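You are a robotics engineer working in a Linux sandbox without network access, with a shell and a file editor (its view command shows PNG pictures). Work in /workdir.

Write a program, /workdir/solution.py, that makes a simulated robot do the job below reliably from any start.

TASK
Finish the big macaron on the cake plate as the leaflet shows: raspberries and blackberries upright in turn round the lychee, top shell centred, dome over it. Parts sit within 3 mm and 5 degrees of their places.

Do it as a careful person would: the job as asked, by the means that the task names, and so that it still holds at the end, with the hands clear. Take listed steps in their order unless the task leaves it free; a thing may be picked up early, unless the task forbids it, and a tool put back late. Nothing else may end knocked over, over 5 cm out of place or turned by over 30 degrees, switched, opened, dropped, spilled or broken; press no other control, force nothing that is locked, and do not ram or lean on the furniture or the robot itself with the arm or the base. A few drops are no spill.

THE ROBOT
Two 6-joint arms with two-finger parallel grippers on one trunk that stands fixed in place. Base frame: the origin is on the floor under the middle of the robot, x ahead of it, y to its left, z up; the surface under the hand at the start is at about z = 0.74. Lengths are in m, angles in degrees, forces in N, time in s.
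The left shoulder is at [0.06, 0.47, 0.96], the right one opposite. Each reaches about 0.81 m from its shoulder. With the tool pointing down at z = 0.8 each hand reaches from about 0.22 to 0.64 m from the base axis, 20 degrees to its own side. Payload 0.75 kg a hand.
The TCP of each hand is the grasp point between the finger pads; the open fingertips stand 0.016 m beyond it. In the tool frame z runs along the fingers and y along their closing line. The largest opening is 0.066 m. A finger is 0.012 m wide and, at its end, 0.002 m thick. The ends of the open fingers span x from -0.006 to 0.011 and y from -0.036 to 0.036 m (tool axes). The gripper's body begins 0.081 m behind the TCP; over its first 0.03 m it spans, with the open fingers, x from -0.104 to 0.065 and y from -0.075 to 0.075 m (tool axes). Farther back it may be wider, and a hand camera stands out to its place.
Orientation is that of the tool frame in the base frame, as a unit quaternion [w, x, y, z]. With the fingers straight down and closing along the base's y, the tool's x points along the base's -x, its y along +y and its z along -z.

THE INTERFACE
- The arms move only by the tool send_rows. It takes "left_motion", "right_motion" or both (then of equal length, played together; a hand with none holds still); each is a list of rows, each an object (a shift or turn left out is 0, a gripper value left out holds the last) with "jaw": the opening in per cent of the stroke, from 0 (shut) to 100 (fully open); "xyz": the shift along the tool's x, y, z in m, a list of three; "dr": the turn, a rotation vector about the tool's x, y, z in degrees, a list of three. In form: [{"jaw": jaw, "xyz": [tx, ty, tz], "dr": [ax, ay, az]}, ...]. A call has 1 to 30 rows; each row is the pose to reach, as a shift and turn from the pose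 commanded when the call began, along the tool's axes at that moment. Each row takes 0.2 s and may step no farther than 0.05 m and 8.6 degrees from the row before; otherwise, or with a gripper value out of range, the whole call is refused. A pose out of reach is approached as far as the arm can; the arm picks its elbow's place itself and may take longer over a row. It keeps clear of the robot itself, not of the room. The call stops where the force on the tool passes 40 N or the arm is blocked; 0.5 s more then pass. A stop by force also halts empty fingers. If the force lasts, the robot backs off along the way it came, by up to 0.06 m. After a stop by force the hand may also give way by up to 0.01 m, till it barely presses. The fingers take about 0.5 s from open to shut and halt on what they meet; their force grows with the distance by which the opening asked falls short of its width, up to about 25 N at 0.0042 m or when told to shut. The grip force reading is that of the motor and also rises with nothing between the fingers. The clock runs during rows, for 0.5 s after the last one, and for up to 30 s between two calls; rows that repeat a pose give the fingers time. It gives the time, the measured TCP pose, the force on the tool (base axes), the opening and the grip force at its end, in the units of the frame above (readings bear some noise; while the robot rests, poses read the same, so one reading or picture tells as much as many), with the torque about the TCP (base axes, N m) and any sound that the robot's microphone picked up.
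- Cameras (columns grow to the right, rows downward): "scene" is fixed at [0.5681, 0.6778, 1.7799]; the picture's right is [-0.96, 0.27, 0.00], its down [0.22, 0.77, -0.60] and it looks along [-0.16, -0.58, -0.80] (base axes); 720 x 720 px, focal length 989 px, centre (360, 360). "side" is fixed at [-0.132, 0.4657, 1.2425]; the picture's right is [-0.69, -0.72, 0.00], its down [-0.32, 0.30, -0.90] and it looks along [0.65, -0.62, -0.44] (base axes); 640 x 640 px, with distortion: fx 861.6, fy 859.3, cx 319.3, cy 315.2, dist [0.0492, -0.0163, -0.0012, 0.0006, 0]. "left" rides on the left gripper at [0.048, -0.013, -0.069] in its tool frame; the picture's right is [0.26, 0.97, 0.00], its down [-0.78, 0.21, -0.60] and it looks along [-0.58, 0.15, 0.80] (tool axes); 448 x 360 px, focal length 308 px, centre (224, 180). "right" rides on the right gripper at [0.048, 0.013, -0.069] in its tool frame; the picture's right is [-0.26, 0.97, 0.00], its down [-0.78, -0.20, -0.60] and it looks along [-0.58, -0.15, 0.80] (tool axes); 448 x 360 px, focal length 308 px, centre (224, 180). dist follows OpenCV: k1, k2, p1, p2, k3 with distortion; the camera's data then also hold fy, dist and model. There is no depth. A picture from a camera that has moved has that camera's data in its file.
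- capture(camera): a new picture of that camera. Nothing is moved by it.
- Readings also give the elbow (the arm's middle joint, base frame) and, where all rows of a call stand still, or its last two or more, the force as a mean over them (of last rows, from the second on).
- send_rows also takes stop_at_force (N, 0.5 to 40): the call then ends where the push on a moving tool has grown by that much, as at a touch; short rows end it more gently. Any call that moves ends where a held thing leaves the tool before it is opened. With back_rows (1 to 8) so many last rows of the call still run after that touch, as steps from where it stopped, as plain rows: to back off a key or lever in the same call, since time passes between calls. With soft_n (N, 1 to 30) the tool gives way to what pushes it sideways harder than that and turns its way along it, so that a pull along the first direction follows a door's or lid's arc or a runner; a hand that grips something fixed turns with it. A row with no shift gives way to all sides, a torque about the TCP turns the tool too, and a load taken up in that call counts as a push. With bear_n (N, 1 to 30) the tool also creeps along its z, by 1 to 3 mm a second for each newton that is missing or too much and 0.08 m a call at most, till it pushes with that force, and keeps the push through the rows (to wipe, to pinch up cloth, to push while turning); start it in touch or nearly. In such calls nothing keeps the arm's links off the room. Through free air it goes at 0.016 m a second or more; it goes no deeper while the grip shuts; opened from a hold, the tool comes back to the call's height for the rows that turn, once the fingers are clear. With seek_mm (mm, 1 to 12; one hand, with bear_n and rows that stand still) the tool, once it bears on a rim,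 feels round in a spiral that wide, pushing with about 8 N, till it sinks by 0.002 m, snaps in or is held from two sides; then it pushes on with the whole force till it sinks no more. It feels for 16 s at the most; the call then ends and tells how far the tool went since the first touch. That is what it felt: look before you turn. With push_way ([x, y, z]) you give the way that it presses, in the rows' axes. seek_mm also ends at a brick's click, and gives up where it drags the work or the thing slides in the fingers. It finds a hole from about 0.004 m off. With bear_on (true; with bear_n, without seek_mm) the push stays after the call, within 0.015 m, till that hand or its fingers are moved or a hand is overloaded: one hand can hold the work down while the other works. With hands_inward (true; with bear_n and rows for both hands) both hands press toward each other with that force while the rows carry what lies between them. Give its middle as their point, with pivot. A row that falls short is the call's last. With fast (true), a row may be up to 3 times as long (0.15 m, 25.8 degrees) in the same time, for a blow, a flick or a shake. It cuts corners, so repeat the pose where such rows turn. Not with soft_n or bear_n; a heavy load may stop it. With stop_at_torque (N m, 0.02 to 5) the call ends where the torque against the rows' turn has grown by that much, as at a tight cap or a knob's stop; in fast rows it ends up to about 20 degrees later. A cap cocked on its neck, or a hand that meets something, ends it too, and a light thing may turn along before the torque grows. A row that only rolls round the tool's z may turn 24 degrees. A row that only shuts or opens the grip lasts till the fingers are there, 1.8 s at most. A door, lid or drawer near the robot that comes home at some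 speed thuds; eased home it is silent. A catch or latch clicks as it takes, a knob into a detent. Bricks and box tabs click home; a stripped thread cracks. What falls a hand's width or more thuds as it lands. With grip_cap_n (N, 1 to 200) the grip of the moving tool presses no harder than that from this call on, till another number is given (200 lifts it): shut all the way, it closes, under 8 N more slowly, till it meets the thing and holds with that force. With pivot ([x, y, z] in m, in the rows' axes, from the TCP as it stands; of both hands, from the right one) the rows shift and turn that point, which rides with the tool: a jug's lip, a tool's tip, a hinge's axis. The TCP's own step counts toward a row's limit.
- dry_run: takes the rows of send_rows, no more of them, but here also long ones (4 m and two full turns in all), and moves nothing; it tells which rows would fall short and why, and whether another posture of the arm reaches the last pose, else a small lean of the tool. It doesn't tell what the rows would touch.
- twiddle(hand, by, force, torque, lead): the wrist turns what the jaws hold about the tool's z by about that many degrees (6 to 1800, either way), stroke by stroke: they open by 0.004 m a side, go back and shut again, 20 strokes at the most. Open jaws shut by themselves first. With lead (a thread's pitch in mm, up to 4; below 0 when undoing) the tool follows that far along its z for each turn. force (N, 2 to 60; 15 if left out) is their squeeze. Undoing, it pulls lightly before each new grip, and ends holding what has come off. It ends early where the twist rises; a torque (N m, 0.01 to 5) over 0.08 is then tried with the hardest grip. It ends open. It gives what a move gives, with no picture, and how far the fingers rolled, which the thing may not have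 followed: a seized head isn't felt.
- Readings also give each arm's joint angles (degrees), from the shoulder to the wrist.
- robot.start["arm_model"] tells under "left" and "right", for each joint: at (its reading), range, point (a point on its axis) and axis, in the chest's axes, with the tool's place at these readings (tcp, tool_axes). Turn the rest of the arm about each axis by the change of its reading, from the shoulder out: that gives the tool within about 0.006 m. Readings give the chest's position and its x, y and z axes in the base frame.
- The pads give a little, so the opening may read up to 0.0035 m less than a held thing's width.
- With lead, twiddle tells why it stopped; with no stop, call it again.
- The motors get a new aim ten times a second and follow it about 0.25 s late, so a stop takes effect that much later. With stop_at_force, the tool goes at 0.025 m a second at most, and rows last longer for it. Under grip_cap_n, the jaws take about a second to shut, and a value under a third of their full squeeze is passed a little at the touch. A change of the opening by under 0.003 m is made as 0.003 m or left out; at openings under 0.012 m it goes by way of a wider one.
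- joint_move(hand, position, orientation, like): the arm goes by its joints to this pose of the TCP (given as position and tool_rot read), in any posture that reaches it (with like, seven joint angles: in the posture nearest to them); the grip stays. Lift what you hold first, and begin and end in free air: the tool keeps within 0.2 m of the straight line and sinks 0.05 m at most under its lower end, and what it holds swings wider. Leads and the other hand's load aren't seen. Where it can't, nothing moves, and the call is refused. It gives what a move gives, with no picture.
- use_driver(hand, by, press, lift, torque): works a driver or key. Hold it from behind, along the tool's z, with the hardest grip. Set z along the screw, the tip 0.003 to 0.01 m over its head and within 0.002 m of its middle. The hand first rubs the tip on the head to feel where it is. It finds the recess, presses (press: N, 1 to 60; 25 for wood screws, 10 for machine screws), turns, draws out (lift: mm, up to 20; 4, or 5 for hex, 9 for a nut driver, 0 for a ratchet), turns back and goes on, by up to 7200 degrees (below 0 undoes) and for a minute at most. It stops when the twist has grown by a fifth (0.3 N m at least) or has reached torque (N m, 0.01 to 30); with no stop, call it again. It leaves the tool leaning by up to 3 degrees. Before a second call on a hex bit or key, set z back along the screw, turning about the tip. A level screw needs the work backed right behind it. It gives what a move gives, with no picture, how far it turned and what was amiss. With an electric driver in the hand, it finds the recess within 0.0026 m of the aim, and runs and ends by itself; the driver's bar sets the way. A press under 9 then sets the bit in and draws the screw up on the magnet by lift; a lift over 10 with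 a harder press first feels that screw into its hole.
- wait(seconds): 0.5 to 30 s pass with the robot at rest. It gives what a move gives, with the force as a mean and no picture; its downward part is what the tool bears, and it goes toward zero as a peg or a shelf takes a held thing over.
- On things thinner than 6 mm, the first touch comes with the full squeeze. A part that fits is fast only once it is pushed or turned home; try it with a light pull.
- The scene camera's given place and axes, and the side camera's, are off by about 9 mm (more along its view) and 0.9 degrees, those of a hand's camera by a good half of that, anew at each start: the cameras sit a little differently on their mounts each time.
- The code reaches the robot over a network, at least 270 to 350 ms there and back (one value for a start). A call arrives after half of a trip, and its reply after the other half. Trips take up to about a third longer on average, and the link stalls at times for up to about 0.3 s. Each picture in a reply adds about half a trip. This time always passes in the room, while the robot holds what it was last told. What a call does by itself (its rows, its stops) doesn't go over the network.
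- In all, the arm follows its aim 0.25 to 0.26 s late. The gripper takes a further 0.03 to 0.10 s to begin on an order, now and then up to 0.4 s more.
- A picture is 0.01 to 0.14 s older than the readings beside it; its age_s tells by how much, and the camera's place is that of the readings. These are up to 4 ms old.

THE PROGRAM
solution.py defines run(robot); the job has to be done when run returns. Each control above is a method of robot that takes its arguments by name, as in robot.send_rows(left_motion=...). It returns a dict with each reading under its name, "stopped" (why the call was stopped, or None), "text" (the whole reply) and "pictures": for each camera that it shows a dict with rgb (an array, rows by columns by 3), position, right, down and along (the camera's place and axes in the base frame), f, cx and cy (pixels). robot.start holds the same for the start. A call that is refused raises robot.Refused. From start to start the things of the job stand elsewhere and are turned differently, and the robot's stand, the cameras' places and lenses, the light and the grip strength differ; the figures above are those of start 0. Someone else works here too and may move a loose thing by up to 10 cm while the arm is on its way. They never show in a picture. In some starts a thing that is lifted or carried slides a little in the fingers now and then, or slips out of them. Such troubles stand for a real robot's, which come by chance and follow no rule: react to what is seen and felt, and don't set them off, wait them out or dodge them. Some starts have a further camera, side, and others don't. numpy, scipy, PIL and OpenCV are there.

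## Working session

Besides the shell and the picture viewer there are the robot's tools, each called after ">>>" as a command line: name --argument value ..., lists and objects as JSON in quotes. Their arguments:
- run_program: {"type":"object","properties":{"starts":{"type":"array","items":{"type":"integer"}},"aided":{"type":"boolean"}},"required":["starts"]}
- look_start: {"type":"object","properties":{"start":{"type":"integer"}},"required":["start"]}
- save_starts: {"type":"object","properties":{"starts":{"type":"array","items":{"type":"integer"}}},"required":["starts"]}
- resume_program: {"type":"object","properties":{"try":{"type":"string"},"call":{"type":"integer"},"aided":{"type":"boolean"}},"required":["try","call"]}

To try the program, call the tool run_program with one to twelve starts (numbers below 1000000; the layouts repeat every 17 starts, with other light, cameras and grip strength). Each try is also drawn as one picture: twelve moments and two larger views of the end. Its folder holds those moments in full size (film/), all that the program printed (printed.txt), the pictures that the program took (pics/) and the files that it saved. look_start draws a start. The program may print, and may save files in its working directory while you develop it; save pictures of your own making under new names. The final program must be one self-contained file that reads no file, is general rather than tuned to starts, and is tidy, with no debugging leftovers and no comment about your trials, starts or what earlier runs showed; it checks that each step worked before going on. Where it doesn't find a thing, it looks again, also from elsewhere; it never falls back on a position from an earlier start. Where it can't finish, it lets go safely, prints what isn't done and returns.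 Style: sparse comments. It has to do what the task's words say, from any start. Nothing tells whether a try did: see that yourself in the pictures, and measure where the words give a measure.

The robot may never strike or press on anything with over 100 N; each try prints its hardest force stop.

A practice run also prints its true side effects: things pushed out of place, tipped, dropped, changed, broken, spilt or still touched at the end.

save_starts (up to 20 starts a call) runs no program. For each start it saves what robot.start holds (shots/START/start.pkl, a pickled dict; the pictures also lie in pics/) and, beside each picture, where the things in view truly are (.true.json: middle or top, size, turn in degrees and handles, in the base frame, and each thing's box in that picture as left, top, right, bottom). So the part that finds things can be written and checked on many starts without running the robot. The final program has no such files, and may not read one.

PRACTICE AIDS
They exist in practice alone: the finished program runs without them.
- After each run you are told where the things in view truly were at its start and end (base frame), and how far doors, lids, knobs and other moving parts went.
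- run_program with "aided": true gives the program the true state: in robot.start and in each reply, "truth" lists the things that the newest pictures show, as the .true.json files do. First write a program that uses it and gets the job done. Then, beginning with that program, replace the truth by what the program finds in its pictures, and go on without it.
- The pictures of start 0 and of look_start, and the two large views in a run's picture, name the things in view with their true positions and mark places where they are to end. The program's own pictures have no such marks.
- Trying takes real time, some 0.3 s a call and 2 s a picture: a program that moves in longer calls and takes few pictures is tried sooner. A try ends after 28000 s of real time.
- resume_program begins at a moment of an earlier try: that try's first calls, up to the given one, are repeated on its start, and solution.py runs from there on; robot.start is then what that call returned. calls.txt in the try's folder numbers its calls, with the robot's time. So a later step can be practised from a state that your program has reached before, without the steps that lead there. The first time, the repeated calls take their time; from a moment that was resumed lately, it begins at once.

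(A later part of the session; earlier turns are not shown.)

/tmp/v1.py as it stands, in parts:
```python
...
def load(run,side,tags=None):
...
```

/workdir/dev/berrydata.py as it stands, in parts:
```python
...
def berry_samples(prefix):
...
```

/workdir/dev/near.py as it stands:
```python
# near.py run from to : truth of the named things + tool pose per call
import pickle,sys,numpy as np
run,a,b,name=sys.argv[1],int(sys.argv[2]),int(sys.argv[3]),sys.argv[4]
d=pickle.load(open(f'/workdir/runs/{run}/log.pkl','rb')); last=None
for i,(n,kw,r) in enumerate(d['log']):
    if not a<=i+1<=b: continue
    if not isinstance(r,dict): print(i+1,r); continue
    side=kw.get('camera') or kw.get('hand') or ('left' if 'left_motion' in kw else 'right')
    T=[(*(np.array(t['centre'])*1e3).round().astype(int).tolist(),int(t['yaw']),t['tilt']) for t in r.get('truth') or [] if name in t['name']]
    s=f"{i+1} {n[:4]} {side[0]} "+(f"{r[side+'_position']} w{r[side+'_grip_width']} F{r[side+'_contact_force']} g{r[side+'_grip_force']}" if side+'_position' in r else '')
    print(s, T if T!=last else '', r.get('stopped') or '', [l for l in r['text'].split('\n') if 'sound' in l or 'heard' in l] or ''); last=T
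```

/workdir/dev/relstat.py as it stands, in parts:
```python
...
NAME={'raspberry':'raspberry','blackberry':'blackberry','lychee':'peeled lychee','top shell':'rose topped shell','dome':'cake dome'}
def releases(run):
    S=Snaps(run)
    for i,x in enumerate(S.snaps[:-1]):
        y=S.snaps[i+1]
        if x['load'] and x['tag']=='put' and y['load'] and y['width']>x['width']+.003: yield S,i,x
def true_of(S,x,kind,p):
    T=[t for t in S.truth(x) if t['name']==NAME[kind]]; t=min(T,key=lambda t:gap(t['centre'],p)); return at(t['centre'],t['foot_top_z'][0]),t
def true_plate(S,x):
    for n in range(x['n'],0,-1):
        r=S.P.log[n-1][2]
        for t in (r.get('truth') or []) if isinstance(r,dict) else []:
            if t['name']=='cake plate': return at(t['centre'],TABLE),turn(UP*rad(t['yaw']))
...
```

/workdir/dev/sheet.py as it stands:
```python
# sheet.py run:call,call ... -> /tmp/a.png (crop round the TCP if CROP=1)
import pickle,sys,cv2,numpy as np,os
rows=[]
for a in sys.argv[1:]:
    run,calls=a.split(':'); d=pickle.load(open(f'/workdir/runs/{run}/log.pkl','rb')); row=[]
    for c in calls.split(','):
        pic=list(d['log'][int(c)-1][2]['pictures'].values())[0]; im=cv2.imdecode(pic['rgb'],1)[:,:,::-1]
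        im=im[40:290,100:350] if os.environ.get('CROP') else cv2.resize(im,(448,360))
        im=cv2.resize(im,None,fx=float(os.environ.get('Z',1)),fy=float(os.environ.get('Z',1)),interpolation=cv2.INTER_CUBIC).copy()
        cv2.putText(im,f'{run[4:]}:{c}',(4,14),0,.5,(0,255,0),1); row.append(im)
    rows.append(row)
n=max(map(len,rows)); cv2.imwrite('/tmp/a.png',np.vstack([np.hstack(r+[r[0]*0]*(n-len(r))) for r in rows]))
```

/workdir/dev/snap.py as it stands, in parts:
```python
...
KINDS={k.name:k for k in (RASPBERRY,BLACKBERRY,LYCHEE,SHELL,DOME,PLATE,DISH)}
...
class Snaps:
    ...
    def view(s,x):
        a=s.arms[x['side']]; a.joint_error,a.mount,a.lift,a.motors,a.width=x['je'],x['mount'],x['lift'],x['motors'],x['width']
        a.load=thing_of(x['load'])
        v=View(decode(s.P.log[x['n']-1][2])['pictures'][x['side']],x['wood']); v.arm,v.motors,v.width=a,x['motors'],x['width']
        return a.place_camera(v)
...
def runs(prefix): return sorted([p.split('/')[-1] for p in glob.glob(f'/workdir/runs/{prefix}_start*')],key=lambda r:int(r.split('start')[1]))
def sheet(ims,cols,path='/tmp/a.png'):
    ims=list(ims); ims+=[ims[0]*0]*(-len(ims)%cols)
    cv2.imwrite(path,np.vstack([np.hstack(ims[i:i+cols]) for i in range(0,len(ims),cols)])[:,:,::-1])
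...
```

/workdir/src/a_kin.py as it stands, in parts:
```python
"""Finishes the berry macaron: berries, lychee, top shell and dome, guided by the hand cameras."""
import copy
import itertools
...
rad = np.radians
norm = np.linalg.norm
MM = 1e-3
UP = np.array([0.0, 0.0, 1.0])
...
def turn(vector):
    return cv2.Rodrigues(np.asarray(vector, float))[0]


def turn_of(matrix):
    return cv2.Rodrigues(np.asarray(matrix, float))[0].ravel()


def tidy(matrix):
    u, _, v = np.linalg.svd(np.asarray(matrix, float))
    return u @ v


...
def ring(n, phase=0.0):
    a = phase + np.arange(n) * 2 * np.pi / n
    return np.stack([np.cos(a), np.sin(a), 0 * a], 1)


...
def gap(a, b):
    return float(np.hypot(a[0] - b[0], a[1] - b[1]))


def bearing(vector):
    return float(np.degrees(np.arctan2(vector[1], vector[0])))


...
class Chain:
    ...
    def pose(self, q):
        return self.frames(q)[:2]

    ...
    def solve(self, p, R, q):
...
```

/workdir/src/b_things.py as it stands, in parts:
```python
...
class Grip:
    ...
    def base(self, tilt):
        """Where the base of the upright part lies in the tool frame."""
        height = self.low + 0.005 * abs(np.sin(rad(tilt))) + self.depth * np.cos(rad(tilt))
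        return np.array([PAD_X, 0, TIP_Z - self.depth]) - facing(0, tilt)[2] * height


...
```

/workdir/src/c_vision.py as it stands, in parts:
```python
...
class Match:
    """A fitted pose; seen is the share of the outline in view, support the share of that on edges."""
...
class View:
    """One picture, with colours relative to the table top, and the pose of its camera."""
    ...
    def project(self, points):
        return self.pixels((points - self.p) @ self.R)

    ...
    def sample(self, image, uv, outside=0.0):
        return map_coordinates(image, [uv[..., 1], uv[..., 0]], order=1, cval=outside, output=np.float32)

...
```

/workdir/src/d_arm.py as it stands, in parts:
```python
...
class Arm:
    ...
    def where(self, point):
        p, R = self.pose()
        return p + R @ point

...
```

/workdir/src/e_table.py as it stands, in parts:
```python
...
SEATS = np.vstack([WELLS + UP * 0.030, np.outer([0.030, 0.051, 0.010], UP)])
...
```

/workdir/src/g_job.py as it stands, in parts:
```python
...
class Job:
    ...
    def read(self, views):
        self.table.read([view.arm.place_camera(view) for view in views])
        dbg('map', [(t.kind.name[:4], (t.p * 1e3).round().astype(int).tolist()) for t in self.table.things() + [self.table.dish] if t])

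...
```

>>> run_program --starts '[9,14,4,10]' --aided true

```text
start 9: the program ran to its end; ended at 472 s after 233 calls; force stops 0; side effects: none; picture: runs/013_start9/film.png
truly, at the start (base frame, m): cake plate middle [0.372, -0.016, 0.757], turned -4.0 degrees; raspberry middle [0.379, 0.24, 0.754], turned -99.0 degrees; blackberry middle [0.413, 0.131, 0.754], turned -49.0 degrees; raspberry middle [0.371, 0.19, 0.754], turned 1.0 degrees; blackberry middle [0.48, 0.223, 0.754], turned 51.0 degrees; raspberry middle [0.363, 0.139, 0.754], turned 101.0 degrees; blackberry middle [0.472, 0.173, 0.754], turned 151.0 degrees; raspberry middle [0.429, 0.232, 0.754], turned -159.0 degrees; blackberry middle [0.463, 0.123, 0.754], turned -109.0 degrees; peeled lychee middle [0.421, 0.181, 0.753], turned -99.0 degrees; rose topped shell middle [0.351, -0.26, 0.759], turned 96.0 degrees; cake dome middle [0.494, -0.317, 0.798], turned 11.0 degrees; shell saucer middle [0.315, -0.177, 0.742], turned -84.0 degrees; fruit dish middle [0.421, 0.181, 0.745], turned -99.0 degrees; leaflet middle [0.729, -0.137, 0.873], turned -81.0 degrees
truly, at the end (base frame, m): cake plate middle [0.372, -0.016, 0.757], turned -4.0 degrees; raspberry middle [0.374, 0.016, 0.78], turned -117.0 degrees; blackberry middle [0.397, 0.006, 0.78], turned -56.0 degrees; raspberry middle [0.34, -0.015, 0.78], turned -18.0 degrees; blackberry middle [0.395, -0.04, 0.78], turned -36.0 degrees; raspberry middle [0.403, -0.019, 0.78], turned 93.0 degrees; blackberry middle [0.349, -0.036, 0.782], turned 127.0 degrees; raspberry middle [0.371, -0.049, 0.78], turned 174.0 degrees; blackberry middle [0.351, 0.008, 0.78], turned 170.0 degrees; peeled lychee middle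 [0.371, -0.018, 0.78], turned -64.0 degrees; rose topped shell middle [0.351, -0.26, 0.759], turned 96.0 degrees; cake dome middle [0.494, -0.317, 0.798], turned 11.0 degrees; shell saucer middle [0.315, -0.177, 0.742], turned -84.0 degrees; fruit dish middle [0.421, 0.181, 0.745], turned -99.0 degrees; leaflet middle [0.729, -0.137, 0.873], turned -81.0 degrees

calls 233 pics 99 time 471.3

start 14: the program ran to its end; ended at 459 s after 238 calls; force stops 0; side effects: none; picture: runs/013_start14/film.png
truly, at the start (base frame, m): cake plate middle [0.416, 0.042, 0.757], turned -29.0 degrees; raspberry middle [0.41, 0.322, 0.754], turned -97.0 degrees; blackberry middle [0.448, 0.214, 0.754], turned -47.0 degrees; raspberry middle [0.404, 0.272, 0.754], turned 3.0 degrees; blackberry middle [0.511, 0.309, 0.754], turned 53.0 degrees; raspberry middle [0.397, 0.221, 0.754], turned 103.0 degrees; blackberry middle [0.505, 0.258, 0.754], turned 153.0 degrees; raspberry middle [0.461, 0.316, 0.754], turned -157.0 degrees; blackberry middle [0.498, 0.208, 0.754], turned -107.0 degrees; peeled lychee middle [0.454, 0.265, 0.753], turned -97.0 degrees; rose topped shell middle [0.388, -0.235, 0.759], turned 178.0 degrees; cake dome middle [0.566, -0.26, 0.798], turned -1.0 degrees; shell saucer middle [0.393, -0.162, 0.742], turned -113.0 degrees; fruit dish middle [0.454, 0.265, 0.745], turned -97.0 degrees
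truly, at the end (base frame, m): cake plate middle [0.416, 0.042, 0.757], turned -29.0 degrees; raspberry middle [0.407, 0.072, 0.78], turned -120.0 degrees; blackberry middle [0.432, 0.071, 0.78], turned -58.0 degrees; raspberry middle [0.385, 0.035, 0.78], turned -21.0 degrees; blackberry middle [0.403, 0.01, 0.781], turned 32.0 degrees; raspberry middle [0.447, 0.052, 0.78], turned 93.0 degrees; blackberry middle [0.388, 0.057, 0.78], turned 66.0 degrees; raspberry middle [0.425, 0.01, 0.783], turned 177.0 degrees; blackberry middle [0.442, 0.027, 0.78], turned -170.0 degrees; peeled lychee middle [0.414, 0.041, 0.779], turned -145.0 degrees; rose topped shell middle [0.388, -0.235, 0.759], turned 178.0 degrees; cake dome middle [0.566, -0.26, 0.798], turned -1.0 degrees; green macaron box middle [0.375, -0.505, 0.762], turned -2.0 degrees; shell saucer middle [0.393, -0.162, 0.742], turned -113.0 degrees; fruit dish middle [0.454, 0.265, 0.745], turned -97.0 degrees; pink macaron box middle [0.375, -0.588, 0.762], turned 1.0 degrees
truly, parts that move: white carton left bottom flap turns from 90 (shut) to 0 (open) degrees: 0 at the start, 0 to 0 on the way, 0 at the end

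calls 238 pics 100 time 458.7

start 4: the program ran to its end; ended at 196 s after 92 calls; force stops 0; side effects: bm raspberry3 is still touched; picture: runs/013_start4/film.png
truly, at the start (base frame, m): cake plate middle [0.373, 0.001, 0.757], turned -82.0 degrees; raspberry middle [0.312, 0.261, 0.754], turned -86.0 degrees; blackberry middle [0.371, 0.164, 0.754], turned -36.0 degrees; raspberry middle [0.316, 0.211, 0.754], turned 14.0 degrees; blackberry middle [0.414, 0.269, 0.754], turned 64.0 degrees; raspberry middle [0.32, 0.16, 0.754], turned 114.0 degrees; blackberry middle [0.418, 0.218, 0.754], turned 164.0 degrees; raspberry middle [0.363, 0.265, 0.754], turned -146.0 degrees; blackberry middle [0.422, 0.168, 0.754], turned -96.0 degrees; peeled lychee middle [0.367, 0.214, 0.753], turned -86.0 degrees; rose topped shell middle [0.31, -0.206, 0.76], turned 0.0 degrees; cake dome middle [0.492, -0.268, 0.798], turned -146.0 degrees; fruit dish middle [0.367, 0.214, 0.745], turned -86.0 degrees; shell saucer middle [0.323, -0.25, 0.742], turned -95.0 degrees; leaflet middle [0.727, -0.136, 0.873], turned -91.0 degrees
truly, at the end (base frame, m): cake plate middle [0.373, 0.001, 0.757], turned -82.0 degrees; raspberry middle [0.312, 0.261, 0.754], turned -86.0 degrees; blackberry middle [0.371, 0.164, 0.754], turned -36.0 degrees; raspberry middle [0.316, 0.211, 0.754], turned 14.0 degrees; blackberry middle [0.414, 0.269, 0.754], turned 64.0 degrees; raspberry middle [0.342, -0.002, 0.781], turned 105.0 degrees; blackberry middle [0.418, 0.218, 0.754], turned 164.0 degrees; raspberry middle [0.368, 0.032, 0.78], turned -166.0 degrees; blackberry middle [0.422, 0.168, 0.754], turned -96.0 degrees; peeled lychee middle [0.367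, 0.214, 0.753], turned -86.0 degrees; rose topped shell middle [0.31, -0.206, 0.76], turned 0.0 degrees; cake dome middle [0.492, -0.268, 0.798], turned -146.0 degrees; fruit dish middle [0.367, 0.214, 0.745], turned -86.0 degrees; shell saucer middle [0.323, -0.25, 0.742], turned -95.0 degrees; green macaron box middle [0.325, -0.555, 0.762], turned -2.0 degrees; address label middle [0.505, -0.6, 0.815], turned -90.0 degrees
tion.py", line 1242, in work
    self.serve(RASPBERRY, range(0, 8, 2))
    ~~~~~~~~~~^^^^^^^^^^^^^^^^^^^^^^^^^^^
  File "solution.py", line 1190, in serve
    self.recover(leg)
    ~~~~~~~~~~~~^^^^^
  File "solution.py", line 1196, in recover
    raise Trouble("holding")
<run_path>.Trouble: holding

[91 196s] TROUBLE the left hand doesn't get to its place
calls 92 pics 34 time 195.7

start 10: the program ran to its end; ended at 625 s after 324 calls; force stops 0; side effects: none; picture: runs/013_start10/film.png
truly, at the start (base frame, m): cake plate middle [0.412, -0.122, 0.757], turned 10.0 degrees; raspberry middle [0.336, 0.154, 0.754], turned -93.0 degrees; blackberry middle [0.382, 0.05, 0.754], turned -43.0 degrees; raspberry middle [0.334, 0.103, 0.754], turned 7.0 degrees; blackberry middle [0.438, 0.149, 0.754], turned 57.0 degrees; raspberry middle [0.331, 0.052, 0.754], turned 107.0 degrees; blackberry middle [0.436, 0.098, 0.754], turned 157.0 degrees; raspberry middle [0.387, 0.152, 0.754], turned -153.0 degrees; blackberry middle [0.433, 0.047, 0.754], turned -103.0 degrees; peeled lychee middle [0.385, 0.101, 0.753], turned -93.0 degrees; rose topped shell middle [0.347, -0.348, 0.76], turned 71.0 degrees; cake dome middle [0.541, -0.339, 0.798], turned 98.0 degrees; fruit dish middle [0.385, 0.101, 0.745], turned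 -93.0 degrees; shell saucer middle [0.37, -0.307, 0.742], turned -115.0 degrees
truly, at the end (base frame, m): cake plate middle [0.412, -0.122, 0.757], turned 10.0 degrees; raspberry middle [0.417, -0.154, 0.78], turned -120.0 degrees; blackberry middle [0.387, -0.104, 0.782], turned -50.0 degrees; raspberry middle [0.443, -0.116, 0.78], turned -15.0 degrees; blackberry middle [0.43, -0.097, 0.78], turned -48.0 degrees; raspberry middle [0.381, -0.129, 0.78], turned 91.0 degrees; blackberry middle [0.398, -0.147, 0.781], turned 93.0 degrees; raspberry middle [0.406, -0.091, 0.78], turned -178.0 degrees; blackberry middle [0.439, -0.141, 0.78], turned -116.0 degrees; peeled lychee middle [0.411, -0.12, 0.779], turned -61.0 degrees; rose topped shell middle [0.347, -0.348, 0.76], turned 71.0 degrees; cake dome middle [0.541, -0.339, 0.798], turned 98.0 degrees; shell saucer middle [0.37, -0.307, 0.742], turned -115.0 degrees; fruit dish middle [0.385, 0.101, 0.745], turned -93.0 degrees; leaflet middle [0.793, -0.188, 0.873], turned -87.0 degrees

calls 324 pics 130 time 624.4
```

```bash
cd /workdir && cat > /tmp/t.py <<'EOF'
__name__='x'
exec(open('/workdir/dev/relstat.py').read())
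out=[]
for run in runs('013'):
    for S,i,x in releases(run):
        p,R=x['tool']; est=p+R@x['load'][1]; pl=x['plate']
        if gap(est,pl[1])>.05: continue
        tp,tR=true_plate(S,x); Y=turn(UP*rad(bearing(-R[:,0]))); r=[]
        for y in S.snaps[i:i+3]:
            tr,t=true_of(S,y,x['load'][0],est); e=min((tr-tp-tR@SEATS[k] for k in range(9)),key=norm); r.append((Y.T@e*1e3,t['tilt']))
        e=min((est-pl[1]-pl[2]@SEATS[k] for k in range(9)),key=norm)
        out.append((norm(e[:2])*1e3,f"{run[4:]}:{x['n']} {x['load'][0][:3]} est {(Y.T@e*1e3).round(1)} held t{r[0][1]} -> open t{r[1][1]} -> {r[2][0].round(1)} t{r[2][1]}"))
for o,s in sorted(out): print('%.1f'%o,s)
EOF
python3 /tmp/t.py; python3 dev/near.py 013_start4 79 92 zzz | cut -c1-100
```

```text
1.9 start10:65 ras est [-0.8 -1.7  2.9] held t0 -> open t0 -> [ 0.1 -0.7  0. ] t0
2.2 start9:102 ras est [ 1.1 -1.9  2.2] held t0 -> open t0 -> [ 0.1 -1.2  0. ] t0
2.5 start10:171 ras est [-1.4 -2.1  4.1] held t0 -> open t0 -> [-0.7 -0.1  0. ] t0
2.7 start14:203 bla est [-0.1 -2.7  3.2] held t1 -> open t0 -> [-0.5 -2.   0. ] t0
2.8 start9:81 ras est [0.3 2.8 4. ] held t0 -> open t0 -> [ 1.1 -0.6  0. ] t0
2.9 start14:222 lyc est [ 0.2 -2.9  4.4] held t0 -> open t0 -> [ 0.4 -2.2  0. ] t0
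3.0 start10:85 ras est [-0.4  3.   3.3] held t0 -> open t0 -> [0.5 1.4 0. ] t0
3.1 start10:249 bla est [-1.8 -2.5  3.2] held t1 -> open t56 -> [ 3.9  2.4 -6. ] t63
3.1 start9:216 lyc est [-1.5 -2.7  4.3] held t0 -> open t0 -> [-0.9 -2.1  0. ] t0
3.1 start10:128 ras est [-0.9 -3.   3.1] held t0 -> open t0 -> [-0.1  0.8  0. ] t0
3.5 start14:68 ras est [ 2.9 -1.9  3.7] held t0 -> open t0 -> [ 0.5 -0.7  0. ] t0
3.5 start9:178 bla est [-3.5  0.4  2.9] held t1 -> open t0 -> [0.1 0.1 0. ] t0
3.7 start14:124 ras est [ 3.2 -1.8  4.4] held t2 -> open t23 -> [ 1.  -0.6 -2. ] t23
3.7 start9:138 bla est [1.1 3.5 3.5] held t0 -> open t0 -> [-0.3  1.2  0. ] t0
3.7 start14:161 bla est [-3.7  0.   4.2] held t0 -> open t65 -> [ 4.7 -0.4 -4. ] t65
3.8 start10:308 lyc est [3.8 0.  3.4] held t0 -> open t0 -> [2.  0.9 0. ] t0
3.8 start4:64 ras est [-2.1 -3.1  4.8] held t1 -> open t0 -> [ 0.3 -0.9  0. ] t0
3.8 start10:290 bla est [ 3.6 -1.4  2. ] held t2 -> open t0 -> [ 0.2 -1.3  0. ] t0
3.9 start9:197 bla est [-0.8  3.8  2.9] held t0 -> open t0 -> [-1.1  1.7  0. ] t0
3.9 start14:142 bla est [0.7 3.8 3.6] held t0 -> open t0 -> [-0.3  1.   0. ] t0
3.9 start9:64 ras est [-1.1 -3.8  3.7] held t0 -> open t0 -> [ 0.1 -1.6  0. ] t0
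4.1 start14:182 bla est [ 4.1 -0.3  3.9] held t1 -> open t0 -> [0.5 0.2 0. ] t0
4.1 start10:210 bla est [ 3.6 -2.   2.6] held t1 -> open t0 -> [ 0.2 -1.   0. ] t0
4.3 start9:157 bla est [-2.2  3.7  4.5] held t0 -> open t21 -> [-0.3  1.5 -2. ] t21
4.4 start14:105 ras est [1.5 4.1 4.1] held t1 -> open t0 -> [-0.7  0.9  0. ] t0
4.5 start14:87 ras est [4.5 0.7 4.8] held t0 -> open t0 -> [-1.6  0.9  0. ] t0
4.7 start9:120 ras est [4.6 0.7 3.5] held t10 -> open t0 -> [1.5 0.5 0. ] t0
4.9 start10:189 bla est [ 0.6 -4.9  3.8] held t0 -> open t22 -> [ 0.6 -1.2 -2. ] t22
79 send l [0.3403, -0.0033, 0.8215] w0.0177 F[-0.6, -0.1, -1.0] g3.0 []  
80 capt l    
81 send l [0.341, -0.0073, 0.804] w0.0177 F[0.7, -0.3, 0.1] g2.8   
82 capt l    
83 send l [0.3444, -0.0048, 0.7998] w0.0177 F[-0.8, 1.0, -0.3] g3.1   
84 send l [0.3441, -0.0045, 0.8003] w0.0177 F[0.0, 1.4, 0.6] g2.7   
85 send l [0.3441, -0.0044, 0.8018] w0.0177 F[0.4, 0.2, 0.2] g2.9   
86 send l [0.3458, -0.0059, 0.8025] w0.0177 F[-1.6, 2.6, -0.2] g2.5   
87 send l [0.3447, -0.005, 0.8002] w0.0177 F[1.3, -3.8, -0.2] g3.5   
88 send l [0.3442, -0.0042, 0.8012] w0.0177 F[0.5, -2.5, 0.0] g2.9   
89 send l [0.3434, -0.0042, 0.7978] w0.0177 F[-0.5, -0.9, 0.3] g2.9   
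90 send l [0.3433, -0.0044, 0.798] w0.0177 F[1.3, -2.8, -0.5] g2.1   
91 send l [0.3429, -0.0043, 0.7981] w0.0177 F[-1.1, 1.0, -0.4] g2.8   
92 capt l    
```

```bash
cd /workdir && cat > /tmp/t.py <<'EOF'
exec(open('/workdir/dev/berrydata.py').read())
D=[]
for pre in('012','013'):
  for d,v in berry_samples(pre):
    c=d['p']+UP*.010; w=(c-v.p)/norm(c-v.p); a=np.cross(v.R[:,1],w); a/=norm(a); b=np.cross(w,a)
    l=np.arange(-56,57)*.25*MM; uv=v.project(c+l[None,:,None]*a+l[:,None,None]*b)
    d.update(A=np.array([a,b,w]),dist=norm(c-v.p),red=v.sample(v.red,uv,np.nan),green=v.sample(v.green,uv,np.nan),hid=v.sample(v.hidden,uv,1)); D.append(d)
pickle.dump(D,open('/tmp/berry.pkl','wb'))
EOF
python3 /tmp/t.py
cat > /tmp/m.py <<'EOF'
exec(open('/workdir/dev/snap.py').read())
D=pickle.load(open('/tmp/berry.pkl','rb'))
CNT=[(5,.5),(9,0),(11,.5),(12,0),(12,.5),(10,0)]
def model(x): return np.vstack([ring(c,ph*2*np.pi/c)*x[2*i]+UP*(x[2*i+1]-10) for i,(c,ph) in enumerate(CNT)])
L=np.float32(np.arange(-48,49)*.25)
def render(C,rho,dist):
    s=1/(1+C[:,2]/dist); zb=np.full((97,97),9.,np.float32); N=np.zeros((97,97,3),np.float32)
    for (x,y,z),k in zip(C,s):
        if z>3.5: continue
        r=rho*k; i0,i1,j0,j1=[int(np.clip(q*4+48,0,96)) for q in(y*k-r,y*k+r+.5,x*k-r,x*k+r+.5)]
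        nx=(L[j0:j1]-x*k)/r; ny=((L[i0:i1]-y*k)/r)[:,None]; q=1-nx*nx-ny*ny; nz=np.sqrt(np.maximum(q,0)); d=np.where(q>0,z-rho*nz,99)
        m=d<zb[i0:i1,j0:j1]; zb[i0:i1,j0:j1][m]=d[m]; N[i0:i1,j0:j1][m]=np.stack(np.broadcast_arrays(nx,ny,nz),-1)[m]
    return N,zb
def hp(im,m,s0,s1=5): 
    m=np.float32(m); f=lambda s:cv2.GaussianBlur(np.float32(im*m),(0,0),s)/(cv2.GaussianBlur(m,(0,0),s)+1e-4); return f(s0)-f(s1)
def basis(N): x,y,z=N.transpose(2,0,1); return [x,y,z,x*y,x*x-y*y,z*z,(1-z)**3,z**8,x*z**4,y*z**4]
def r2(d,x,rho,R,sh,show=False):
    N,zb=render((model(x)@R.T)@d['A'].T+[*sh,0],rho,d['dist']*1e3); m=(cv2.erode(np.uint8(zb<9),np.ones((7,7)))>0)&(d['hid'][8:-8,8:-8]<.01)
    g=hp(np.log(np.nan_to_num(d['green'][8:-8,8:-8],nan=.3)+.03),m,.5); B=np.stack([hp(b,m,1.3) for b in basis(N)],-1)
    c=np.linalg.lstsq(B[m],g[m],rcond=None)[0]; e=g[m]-B[m]@c
    return (g*m,(B@c)*m,c) if show else 1-e.var()/g[m].var()
if __name__=='__main__':
  from scipy.optimize import minimize
  N=[d for d in D if d['what']=='near'][::5]
  x=np.array([2.5,18.4,5,16.1,6.4,13.1,7,9.8,6.9,6.3,5.8,2.6]); rho=2.45
  for d in N: d['sh']=np.zeros(2); d['R']=turn(UP*rad(d['yaw']))
  for it in range(3):
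    for d in N:
        for st in(.4,.15): d['sh']=max((d['sh']+st*np.array(s) for s in itertools.product((-1,0,1),repeat=2)),key=lambda s:r2(d,x,rho,d['R'],s))
    tot=lambda x,rho:np.mean([r2(d,x,rho,d['R'],d['sh']) for d in N]); st=(.3,.2,.1)[it]
    for i in range(12): x=max((x+np.eye(12)[i]*s for s in(-st,0,st)),key=lambda x:tot(x,rho))
    rho=max((rho+s for s in(-.1,0,.1)),key=lambda r:tot(x,r)); print(x,rho,tot(x,rho),flush=True)
  ims=[]
  for d in N[:16]:
    g,f,c=r2(d,x,rho,d['R'],d['sh'],1); ims.append(np.uint8(np.clip(128+np.vstack([g,f])*500,0,255)))
  sheet([cv2.resize(np.dstack([i]*3),None,fx=1.6,fy=1.6) for i in ims],8)
EOF
time python3 /tmp/m.py
```

```text
[ 2.5 18.7  5.  16.1  6.4 13.1  7.   9.5  6.9  6.   5.8  2.6] 2.45 0.54434466
[ 2.5 18.7  5.  16.1  6.6 13.3  7.   9.5  6.9  6.   5.6  2.6] 2.45 0.5528576
[ 2.6 18.8  5.1 16.2  6.6 13.3  7.1  9.6  6.9  6.   5.5  2.6] 2.35 0.570718
real	0m28.236s
user	0m53.772s
sys	0m1.647s
```

View /tmp/a.png

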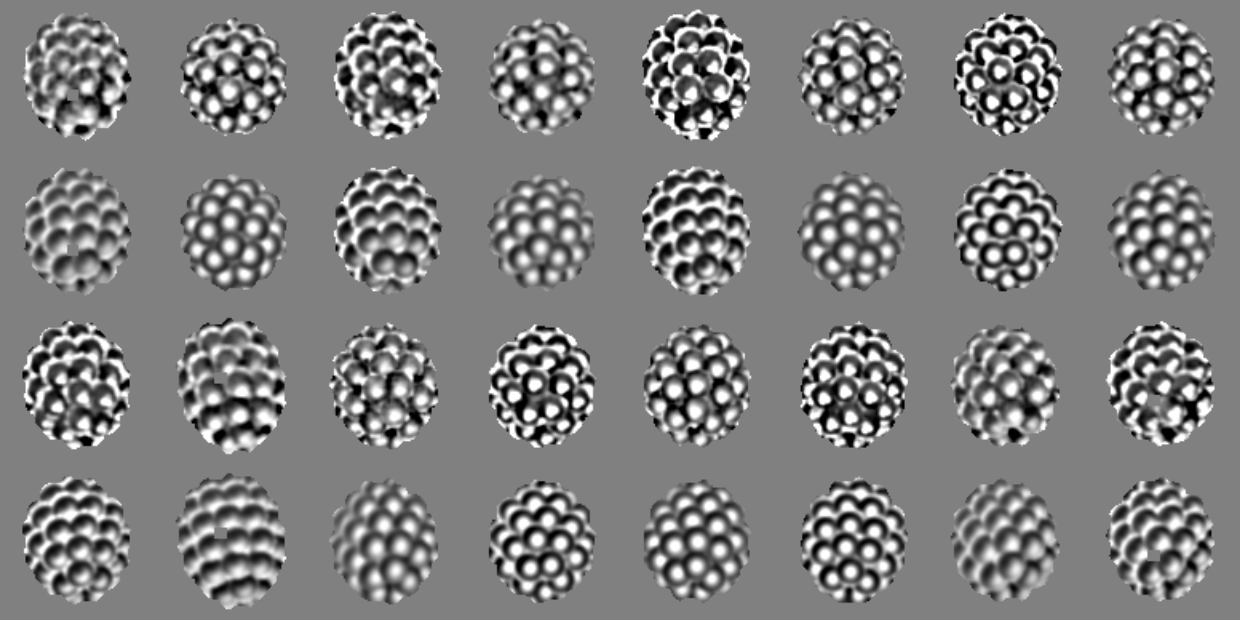

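```bash
cd /workdir && cat > src/c_x_berry.py <<'EOF'
# A berry's drupelets, ring by ring: count, phase, radius and height in mm.
DRUPELETS = np.vstack([ring(count, phase * np.pi / count) * radius + UP * (height - 10)
                       for count, phase, radius, height in ((5, 1, 2.6, 18.8), (9, 0, 5.1, 16.2), (11, 1, 6.6, 13.3),
                                                            (12, 0, 7.1, 9.6), (12, 1, 6.9, 6.0), (10, 0, 5.6, 2.5))])
DRUPELET = 2.35
SPOTS = np.linspace(-12, 12, 73, dtype=np.float32)


def detail(image, mask, blur):
    """The fine pattern of an image within a mask."""
    mask = np.float32(mask)
    fine, coarse = (cv2.GaussianBlur(np.float32(image) * mask, (0, 0), s) / (cv2.GaussianBlur(mask, (0, 0), s) + 1e-4)
                    for s in (blur, 3.5))
    return (fine - coarse) * mask


def draw_berry(R, shift, distance):
    """Surface normals of a berry seen along z on the grid of SPOTS, and the inside of its silhouette."""
    centres = np.float32(DRUPELETS @ R.T + shift)
    centres = centres[centres[:, 2] - shift[2] < 3.5]
    nx, ny = ((SPOTS[:, None] * (1 + centres[:, 2] / distance) - centres[:, k]) / DRUPELET for k in (0, 1))
    nz = np.sqrt(np.maximum(1 - nx[None] ** 2 - ny[:, None] ** 2, 0))
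    nearest = np.where(nz > 0, centres[:, 2] - DRUPELET * nz, 99).argmin(-1)
    rows, columns = np.indices(nearest.shape)
    nz = nz[rows, columns, nearest]
    inside = cv2.erode(cv2.dilate(np.uint8(nz > 0), np.ones((3, 3))), np.ones((7, 7))) > 0
    return nx[columns, nearest] * (nz > 0), ny[rows, nearest] * (nz > 0), nz, inside


@functools.cache
def berry_gallery(count=700):
    """A berry drawn from all sides: its turns, its patterns and their masks."""
    turns = [turn([np.arccos(1 - (2 * k + 1) / count), 0, 0]) @ turn(UP * 2.39996 * k) for k in range(count)]
    drawn = [draw_berry(R, np.zeros(3), 115)[2:] for R in turns]
    patterns = [detail(nz ** 8 + RIM * (1 - nz) ** 3, inside, 1.1)[::2, ::2].ravel() for nz, inside in drawn]
    return np.array(turns), np.array(patterns), np.float32([inside[::2, ::2].ravel() for _, inside in drawn])

RIM=1.5
class BerryPatch:
    """The piece of a view round a berry, from whose drupelets its whole pose is read."""

    def __init__(self, view, centre):
        along = (centre - view.p) / norm(centre - view.p)
        right = np.cross(view.R[:, 1], along) / norm(np.cross(view.R[:, 1], along))
        self.centre, self.axes = centre, np.array([right, np.cross(along, right), along]).T
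        self.distance = norm(centre - view.p) / MM
        self.view, self.light = view, np.log(view.green + 0.03)

    def cut(self, shift, roll=0.0):
        axes = self.axes @ turn(UP * roll) * MM
        uv = self.view.project(self.centre + self.axes @ shift * MM + SPOTS[:, None] * axes[:, 0] + SPOTS[:, None, None] * axes[:, 1])
        uv = np.float32(uv)
        return (cv2.remap(self.light, uv, None, cv2.INTER_LINEAR),
                cv2.remap(np.float32(self.view.hidden == 0), uv, None, cv2.INTER_LINEAR) > 0.99)
EOF
cat > /tmp/b.py <<'EOF'
import functools,builtins; builtins.functools=functools
exec(open('/workdir/dev/berrydata.py').read())
S=[(d,v) for pre in('012','013') for d,v in berry_samples(pre) if pre=='013' and d['tilt']>4 or d['n']%5==0]
print(len(S)); 
for d,v in S: v.arm=None; v.channels={'green':v.green}; v.red=v.rg=v.gb=None
pickle.dump([(d,v.__dict__) for d,v in S],open('/tmp/bv.pkl','wb'))
print([(d['run'][4:],d['n'],d['what'],d['tilt']) for d,v in S if d['tilt']>4])
EOF
sed -i 's/^import copy$/import copy\nimport functools/' src/a_kin.py; python3 /tmp/b.py
```

```text
148
[('start9', 120, 'held', 10), ('start9', 159, 'open', 21), ('start9', 161, 'after', 21), ('start10', 191, 'open', 22), ('start10', 193, 'after', 22), ('start10', 251, 'open', 56), ('start10', 253, 'after', 63), ('start14', 163, 'open', 65), ('start14', 165, 'after', 65)]
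```

```bash
cd /workdir && cat > src/c_x_berry.py <<'EOF'
# A berry's drupelets, ring by ring: count, phase, radius and height in mm.
DRUPELETS = np.vstack([ring(count, phase * np.pi / count) * radius + UP * (height - 10)
                       for count, phase, radius, height in ((5, 1, 2.6, 18.8), (9, 0, 5.1, 16.2), (11, 1, 6.6, 13.3),
                                                            (12, 0, 7.1, 9.6), (12, 1, 6.9, 6.0), (10, 0, 5.6, 2.5))])
DRUPELET = 2.35
SPOTS = np.linspace(-16, 16, 97, dtype=np.float32)
CORE = np.s_[12:-12:2, 12:-12:2]


def detail(image, mask, blur):
    """The fine pattern of an image within a mask."""
    mask = np.atleast_3d(np.float32(mask))
    fine, coarse = (np.atleast_3d(cv2.GaussianBlur(np.atleast_3d(np.float32(image)) * mask, (0, 0), s))
                    / np.atleast_3d(cv2.GaussianBlur(mask, (0, 0), s) + 1e-4) for s in (blur, 3.5))
    return np.squeeze((fine - coarse) * mask)


def draw_berry(R, shift, distance):
    """Shadings of a berry seen along z on the grid of SPOTS, and the inside of its silhouette."""
    centres = DRUPELETS @ R.T
    centres = np.float32(centres[centres[:, 2] < 3.5] + shift)
    x, y = ((SPOTS[:, None] * (1 + centres[:, 2] / distance) - centres[:, k]) / DRUPELET for k in (0, 1))
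    z = np.sqrt(np.maximum(1 - x[None] ** 2 - y[:, None] ** 2, 0))
    nearest = np.where(z > 0, centres[:, 2] - DRUPELET * z, 99).argmin(-1)
    rows, columns = np.indices(nearest.shape)
    z = z[rows, columns, nearest]
    x, y = x[columns, nearest] * (z > 0), y[rows, nearest] * (z > 0)
    inside = cv2.erode(cv2.dilate(np.uint8(z > 0), np.ones((3, 3))), np.ones((7, 7))) > 0
    return np.dstack([z ** 8, (1 - z) ** 3, z, x, y, x * z ** 4, y * z ** 4]), inside


@functools.cache
def berry_gallery(count=700):
    """A berry drawn from all sides: its turns, its patterns and their masks."""
    turns = [turn([np.arccos(1 - (2 * k + 1) / count), 0, 0]) @ turn(UP * 2.39996 * k) for k in range(count)]
    drawn = (draw_berry(R, np.zeros(3), 115) for R in turns)
    patterns, masks = zip(*[(detail(shadings[..., 0] + RIM * shadings[..., 1], inside, 1.1)[CORE].ravel(), inside[CORE].ravel())
                            for shadings, inside in drawn])
    return np.array(turns), np.array(patterns), np.float32(masks)


RIM=1.5; TRIES=6
def berry_pose(view, p, R, reach=0.002, most=180):
    """Reads a berry's pose from the pattern of its drupelets, within reach of p and most degrees of lean from R."""
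    centre = p + R[:, 2] * 0.01
    distance = norm(centre - view.p)
    along = (centre - view.p) / distance
    right = np.cross(view.R[:, 1], along)
    axes = tidy(np.array([right, np.cross(along, right), along]).T)
    uv = view.project(centre + (SPOTS[:, None] * axes[:, 0] + SPOTS[:, None, None] * axes[:, 1]) * MM)
    light = np.log(view.sample(view.green, uv, 1) + 0.03)
    shown = (view.sample(view.hidden, uv, 1) < 0.01) & (light < np.median(light[33:64, 33:64]) + 0.9)
    pattern = detail(light, shown, 0.6)
    pattern /= np.sqrt(cv2.GaussianBlur(pattern ** 2, (0, 0), 5)) + 0.02

    turns, patterns, masks = berry_gallery()
    n = min(6, int(reach / MM * 1.5))
    steps, guesses = [(i, j) for i in range(-n, n + 1) for j in range(-n, n + 1) if i * i + j * j <= n * n + 1], []
    for roll in range(0, 360, 8):
        spin = turn(UP * rad(roll))
        allowed = np.flatnonzero(turns[:, :, 2] @ (axes @ spin).T @ R[:, 2] >= np.cos(rad(most)) - 1e-9)
        if not len(allowed):
            continue
        turned = cv2.warpAffine(pattern, cv2.getRotationMatrix2D((48, 48), roll, 1), pattern.shape)
        cuts = np.array([np.roll(turned, (-2 * j, -2 * i), (0, 1))[CORE].ravel() for i, j in steps])
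        scores = cuts @ patterns[allowed].T / np.sqrt((cuts ** 2 @ masks[allowed].T + 1) * (patterns[allowed] ** 2).sum(1))
        for k in np.argsort(-scores.max(0))[:3]:
            guesses.append((scores[:, k].max(), spin @ turns[allowed[k]], spin @ [*steps[scores[:, k].argmax()], 0] / 1.5))

    def refine(turned, shift):
        for left in (3, 2, 1, 0):
            shadings, inside = draw_berry(turned, shift, distance / MM)
            mask = inside & shown
            if mask.sum() < 500:
                return Match(p, R)
            shadings, seen = detail(shadings, mask, 1.1)[mask], detail(pattern, mask, 0.3)[mask]
            weights = np.linalg.lstsq(shadings, seen, rcond=None)[0]
            miss = seen - shadings @ weights
            if left:
                nudges = np.diag([0.25, 0.25, 3, 0.035, 0.035, 0.035])
                drawn = np.dstack([draw_berry(turn(x[3:]) @ turned, shift + x[:3], distance / MM)[0] @ weights
                                   for x in np.vstack([nudges, -nudges])])
                J = detail(drawn[..., :6] - drawn[..., 6:], mask, 1.1)[mask] / 2
                step = nudges @ np.linalg.solve(J.T @ J + np.diag([1, 1, 30, 1, 1, 1]), J.T @ miss)
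                turned, shift = turn(step[3:]) @ turned, shift + step[:3]
        found = axes @ turned
        return Match(centre + axes @ shift * MM - found[:, 2] * 0.01, found, mask.sum() / inside.sum(), 1 - miss.var() / seen.var())

    chosen = []
    for _, turned, shift in sorted(guesses, key=lambda guess: -guess[0]):
        if len(chosen) < TRIES and all(norm(turn_of(turned @ other.T)) > 0.25 for other, _ in chosen):
            chosen.append((turned, shift))
    LAST[:] = [refine(*guess) for guess in chosen]
    return max(LAST, key=lambda match: match.support * match.seen ** 0.5)
LAST=[]
EOF
cat > /tmp/b2.py <<'EOF'
exec(open('/workdir/dev/snap.py').read())
def V(dd): v=View.__new__(View); v.__dict__=dd; return v
S=[(d,V(v)) for d,v in pickle.load(open('/tmp/bv.pkl','rb'))]
for a in sys.argv[1:]: exec(a)
t=time.time(); berry_gallery(); print('gallery',time.time()-t); t=time.time(); rows=[]
for d,v in S[::STEP]:
    m=berry_pose(v,d['p'],np.eye(3),.0035 if d['what'] in('open','after') else .002,MOST)
    tilt=np.degrees(np.arccos(m.R[2,2])); k=LAST.index(m)
    other=max([x.support for x in LAST if x.R[:,2]@m.R[:,2]<.97]+[0])
    rows.append((d['what'],tilt,d['tilt'],m.support,k,other))
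    if abs(tilt-d['tilt'])>7 or d['tilt']>4: print(d['run'][4:],d['n'],d['what'],d['kind'][:4],'true',d['tilt'],'est %.0f sup %.2f seen %.2f k%d other %.2f'%(tilt,m.support,m.seen,k,other))
print('per call',(time.time()-t)/len(rows))
for w in('watch','near','closed','held','open','after'):
    A=np.array([r[1:] for r in rows if r[0]==w]); print(w,len(A),'tilt err med %.1f'%np.median(abs(A[:,0]-A[:,1])),'sup',np.percentile(A[:,2],[0,10,50]).round(2),'k',np.bincount(np.int32(A[:,3])),'margin',np.percentile(A[:,2]-A[:,4],[0,10,50]).round(2))
EOF
OMP_NUM_THREADS=1 python3 /tmp/b2.py STEP=1 MOST=180
```

```text
gallery 2.193525552749634
start0 100 closed rasp true 0 est 66 sup 0.15 seen 0.98 k4 other 0.16
start3 105 held rasp true 0 est 172 sup 0.23 seen 0.98 k5 other 0.18
start3 130 open rasp true 0 est 13 sup 0.13 seen 1.00 k5 other 0.13
start9 120 held rasp true 10 est 8 sup 0.62 seen 0.98 k0 other 0.42
start9 159 open blac true 21 est 21 sup 0.66 seen 0.99 k0 other 0.41
start9 161 after blac true 21 est 20 sup 0.68 seen 1.00 k1 other 0.41
start10 191 open blac true 22 est 23 sup 0.39 seen 1.00 k5 other 0.26
start10 193 after blac true 22 est 22 sup 0.56 seen 1.00 k1 other 0.31
start10 251 open blac true 56 est 130 sup 0.36 seen 1.00 k0 other 0.23
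start10 253 after blac true 63 est 120 sup 0.45 seen 1.00 k1 other 0.24
start14 163 open blac true 65 est 116 sup 0.41 seen 1.00 k1 other 0.21
start14 165 after blac true 65 est 116 sup 0.49 seen 1.00 k0 other 0.28
per call 1.472374192766241
watch 24 tilt err med 1.3 sup [0.51 0.55 0.62] k [21  2  0  1] margin [0.18 0.21 0.38]
near 28 tilt err med 1.6 sup [0.4  0.46 0.6 ] k [21  2  1  2  1  1] margin [0.08 0.16 0.34]
closed 22 tilt err med 2.0 sup [0.15 0.33 0.53] k [14  5  1  0  1  1] margin [-0.    0.06  0.23]
held 18 tilt err med 2.3 sup [0.23 0.29 0.45] k [15  2  0  0  0  1] margin [0.06 0.08 0.19]
open 26 tilt err med 1.5 sup [0.13 0.35 0.53] k [18  2  0  2  1  3] margin [-0.07  0.08  0.25]
after 30 tilt err med 1.7 sup [0.45 0.52 0.63] k [21  7  0  2] margin [0.21 0.21 0.31]
```

```bash
cd /workdir && python3 - <<'EOF'
s=open('src/c_x_berry.py').read()
s=s.replace("light = np.log(view.sample(view.green, uv, 1) + 0.03)\n    shown = (view.sample(view.hidden, uv, 1) < 0.01) & (light < np.median(light[33:64, 33:64]) + 0.9)\n    pattern = detail(light, shown, 0.6)\n    pattern /= np.sqrt(cv2.GaussianBlur(pattern ** 2, (0, 0), 5)) + 0.02",
"""red, green = (np.log(view.sample(channel, uv, 1) + 0.03) for channel in (view.red, view.green))
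    shown = (view.sample(view.hidden, uv, 1) < 0.01) & (green < np.median(green[33:64, 33:64]) + 0.9)
    pattern = detail(RW * red + (1 - RW) * green, shown, BL)
    pattern /= np.sqrt(cv2.GaussianBlur(pattern ** 2, (0, 0), 5)) + EPS""")
s=s.replace("RIM=1.5; TRIES=6","RIM=1.5; TRIES=3; RW=0.5; BL=0.6; EPS=0.02; PRE=16")
s=s.replace("""    def refine(turned, shift):
        for left in (3, 2, 1, 0):""","""    def refine(turned, shift, rounds):
        for left in range(rounds, -1, -1):""")
s=s.replace("""        if len(chosen) < TRIES and all(norm(turn_of(turned @ other.T)) > 0.25 for other, _ in chosen):
            chosen.append((turned, shift))
    LAST[:] = [refine(*guess) for guess in chosen]""","""        if len(chosen) < PRE and all(norm(turn_of(turned @ other.T)) > 0.2 for other, _ in chosen):
            chosen.append((turned, shift))
    chosen.sort(key=lambda guess: -refine(*guess, 0).support)
    LAST[:] = [refine(*guess, 2) for guess in chosen[:TRIES]]""")
s=s.replace("""    z = np.sqrt(np.maximum(1 - x[None] ** 2 - y[:, None] ** 2, 0))
    nearest = np.where(z > 0, centres[:, 2] - DRUPELET * z, 99).argmin(-1)
    rows, columns = np.indices(nearest.shape)
    z = z[rows, columns, nearest]
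    x, y = x[columns, nearest] * (z > 0), y[rows, nearest] * (z > 0)
""","""    z = np.sqrt(np.maximum((1 - x * x) - (y * y)[:, None], 0))
    nearest = ((z > 0) * (99 - centres[:, 2] + DRUPELET * z)).argmax(-1)
    rows, columns = np.indices(nearest.shape)
    z = z[rows, columns, nearest]
    x, y = x[columns, nearest] * (z > 0), y[rows, nearest] * (z > 0)
""")
s=s.replace("return np.dstack([z ** 8, (1 - z) ** 3, z, x, y, x * z ** 4, y * z ** 4]), inside","peak = np.square(z * z)\n    return np.dstack([peak * peak, np.square(1 - z) * (1 - z), z, x, y, x * peak, y * peak]), inside")
open('src/c_x_berry.py','w').write(s)
s=open('/tmp/b.py').read().replace("v.red=v.rg","v.rg"); open('/tmp/b.py','w').write(s)
s=open('/tmp/b2.py').read()
s=s.replace("if abs(tilt-d['tilt'])>7 or d['tilt']>4: print","tilt=min(tilt,180-tilt) if d['tilt']>50 else tilt; rows[-1]=(d['what'],tilt,*rows[-1][2:])\n    if abs(tilt-d['tilt'])>7 and VERB: print")
s=s[:s.index("print('per call'")]+"""A=np.array([r[1:] for r in rows]); print(sys.argv[1:],'%.2fs'%((time.time()-t)/len(rows)),'bad',(abs(A[:,0]-A[:,1])>7).sum(),'tilt err %.2f'%np.median(abs(A[:,0]-A[:,1])),'sup',np.percentile(A[:,2],[0,10,50]).round(2),'k',np.bincount(np.int32(A[:,3])),'margin',np.percentile(A[:,2]-A[:,4],[0,10,50]).round(2))
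"""
s=s.replace("for a in sys","STEP=1;MOST=180;VERB=0\nfor a in sys").replace("print('gallery',time.time()-t); ","")
open('/tmp/b2.py','w').write(s)
EOF
python3 /tmp/b.py >/dev/null; export OMP_NUM_THREADS=1 OPENBLAS_NUM_THREADS=1; printf '%s\n' "RW=0" "RW=0.5" "RW=0.8" "RW=0.5 RIM=0.7" "RW=0.5 RIM=2.5" "RW=0.5 EPS=0.007" | xargs -P2 -I{} sh -c 'python3 /tmp/b2.py {}'
```

```text
['RW=0'] 0.69s bad 5 tilt err 1.81 sup [0.12 0.37 0.58] k [109  31   8] margin [-0.04  0.14  0.54]
['RW=0.5'] 0.70s bad 8 tilt err 1.90 sup [0.15 0.34 0.56] k [110  31   7] margin [-0.    0.12  0.5 ]
['RW=0.8'] 0.58s bad 12 tilt err 2.01 sup [0.15 0.3  0.53] k [109  31   8] margin [-0.01  0.09  0.44]
['RW=0.5', 'RIM=0.7'] 0.58s bad 8 tilt err 1.83 sup [0.15 0.34 0.54] k [112  28   8] margin [-0.    0.11  0.49]
['RW=0.5', 'RIM=2.5'] 0.49s bad 4 tilt err 1.92 sup [0.13 0.36 0.57] k [112  28   8] margin [-0.    0.14  0.49]
['RW=0.5', 'EPS=0.007'] 0.49s bad 8 tilt err 1.81 sup [0.15 0.34 0.56] k [111  30   7] margin [-0.01  0.13  0.49]
```

```bash
cd /workdir && cat > /tmp/t.py <<'EOF'
__name__='x'
exec(open('/workdir/dev/relstat.py').read())
rows=[]
for run in runs('012')+runs('013'):
    S=Snaps(run)
    for i,x in enumerate(S.snaps[:-1]):
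        y=S.snaps[i+1]
        if x['tag']=='pick' and not x['load'] and y['load']:
            k=KINDS[y['load'][0]]; p,R=x['tool']; tilt=np.degrees(np.arccos(-R[2,2])); Y=turn(UP*rad(bearing(-R[:,0])))
            t=min(x['loose'],key=lambda t:gap(t[1],p)); a=S.arms[x['side']]; a.joint_error,a.lift=x['je'],x['lift']
            a.read(S.P.log[x['n']-3][2]); p0,R0=a.pose(); b=k.grip.base(tilt)
            a.read(S.P.log[x['n']-2][2]); g=S.P.log[x['n']-2][2][x['side']+'_grip_force']
            rows.append([list(NAME).index(k.name),tilt,*(Y.T@(p0+R0@b-t[1])*1e3),*(Y.T@(p+R@b-p0-R0@b)*1e3),*(Y.T@(p+R@y['load'][1]-t[1])*1e3),*((y['load'][1]-b)*1e3),x['width']*1e3,g])
A=np.array(rows); np.set_printoptions(precision=1)
for k in range(5):
    m=A[:,0]==k; print(list(NAME)[k],m.sum()); 
    for nm,s in(('hand-thing before',np.s_[2:5]),('hand move closing',np.s_[5:8]),('thing shift',np.s_[8:11]),('held(tool)',np.s_[11:14]),('width,g',np.s_[14:])): print('   ',nm,A[m][:,s].mean(0),A[m][:,s].std(0),A[m][:,s].min(0),A[m][:,s].max(0))
EOF
python3 /tmp/t.py; python3 dev/sheet.py 012_start12:240,245 012_start11:345,349 012_start0:360,362 2>&1 | tail -1; grep -n capture runs/012_start12/calls.txt | tail -5;  grep -n capture runs/012_start11/calls.txt | tail -4
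```

```text
IndexError: list index out of range
236:236 474.8 s capture
238:238 478.2 s capture
242:242 484.9 s capture
245:245 492.7 s capture
246:246 493.2 s capture
344:344 671.0 s capture
347:347 678.4 s capture
349:349 682.1 s capture
350:350 682.6 s captureTraceback (most recent call last):
  File "/tmp/t.py", line 11, in <module>
    a.read(S.P.log[x['n']-3][2]); p0,R0=a.pose(); b=k.grip.base(tilt)
    ~~~~~~^^^^^^^^^^^^^^^^^^^^^^
  File "/workdir/src/d_arm.py", line 55, in read
    w, x, y, z = reply[self.side + "_tool_rot"]
                 ~~~~~^^^^^^^^^^^^^^^^^^^^^^^^^
KeyError: 'right_tool_rot'
```

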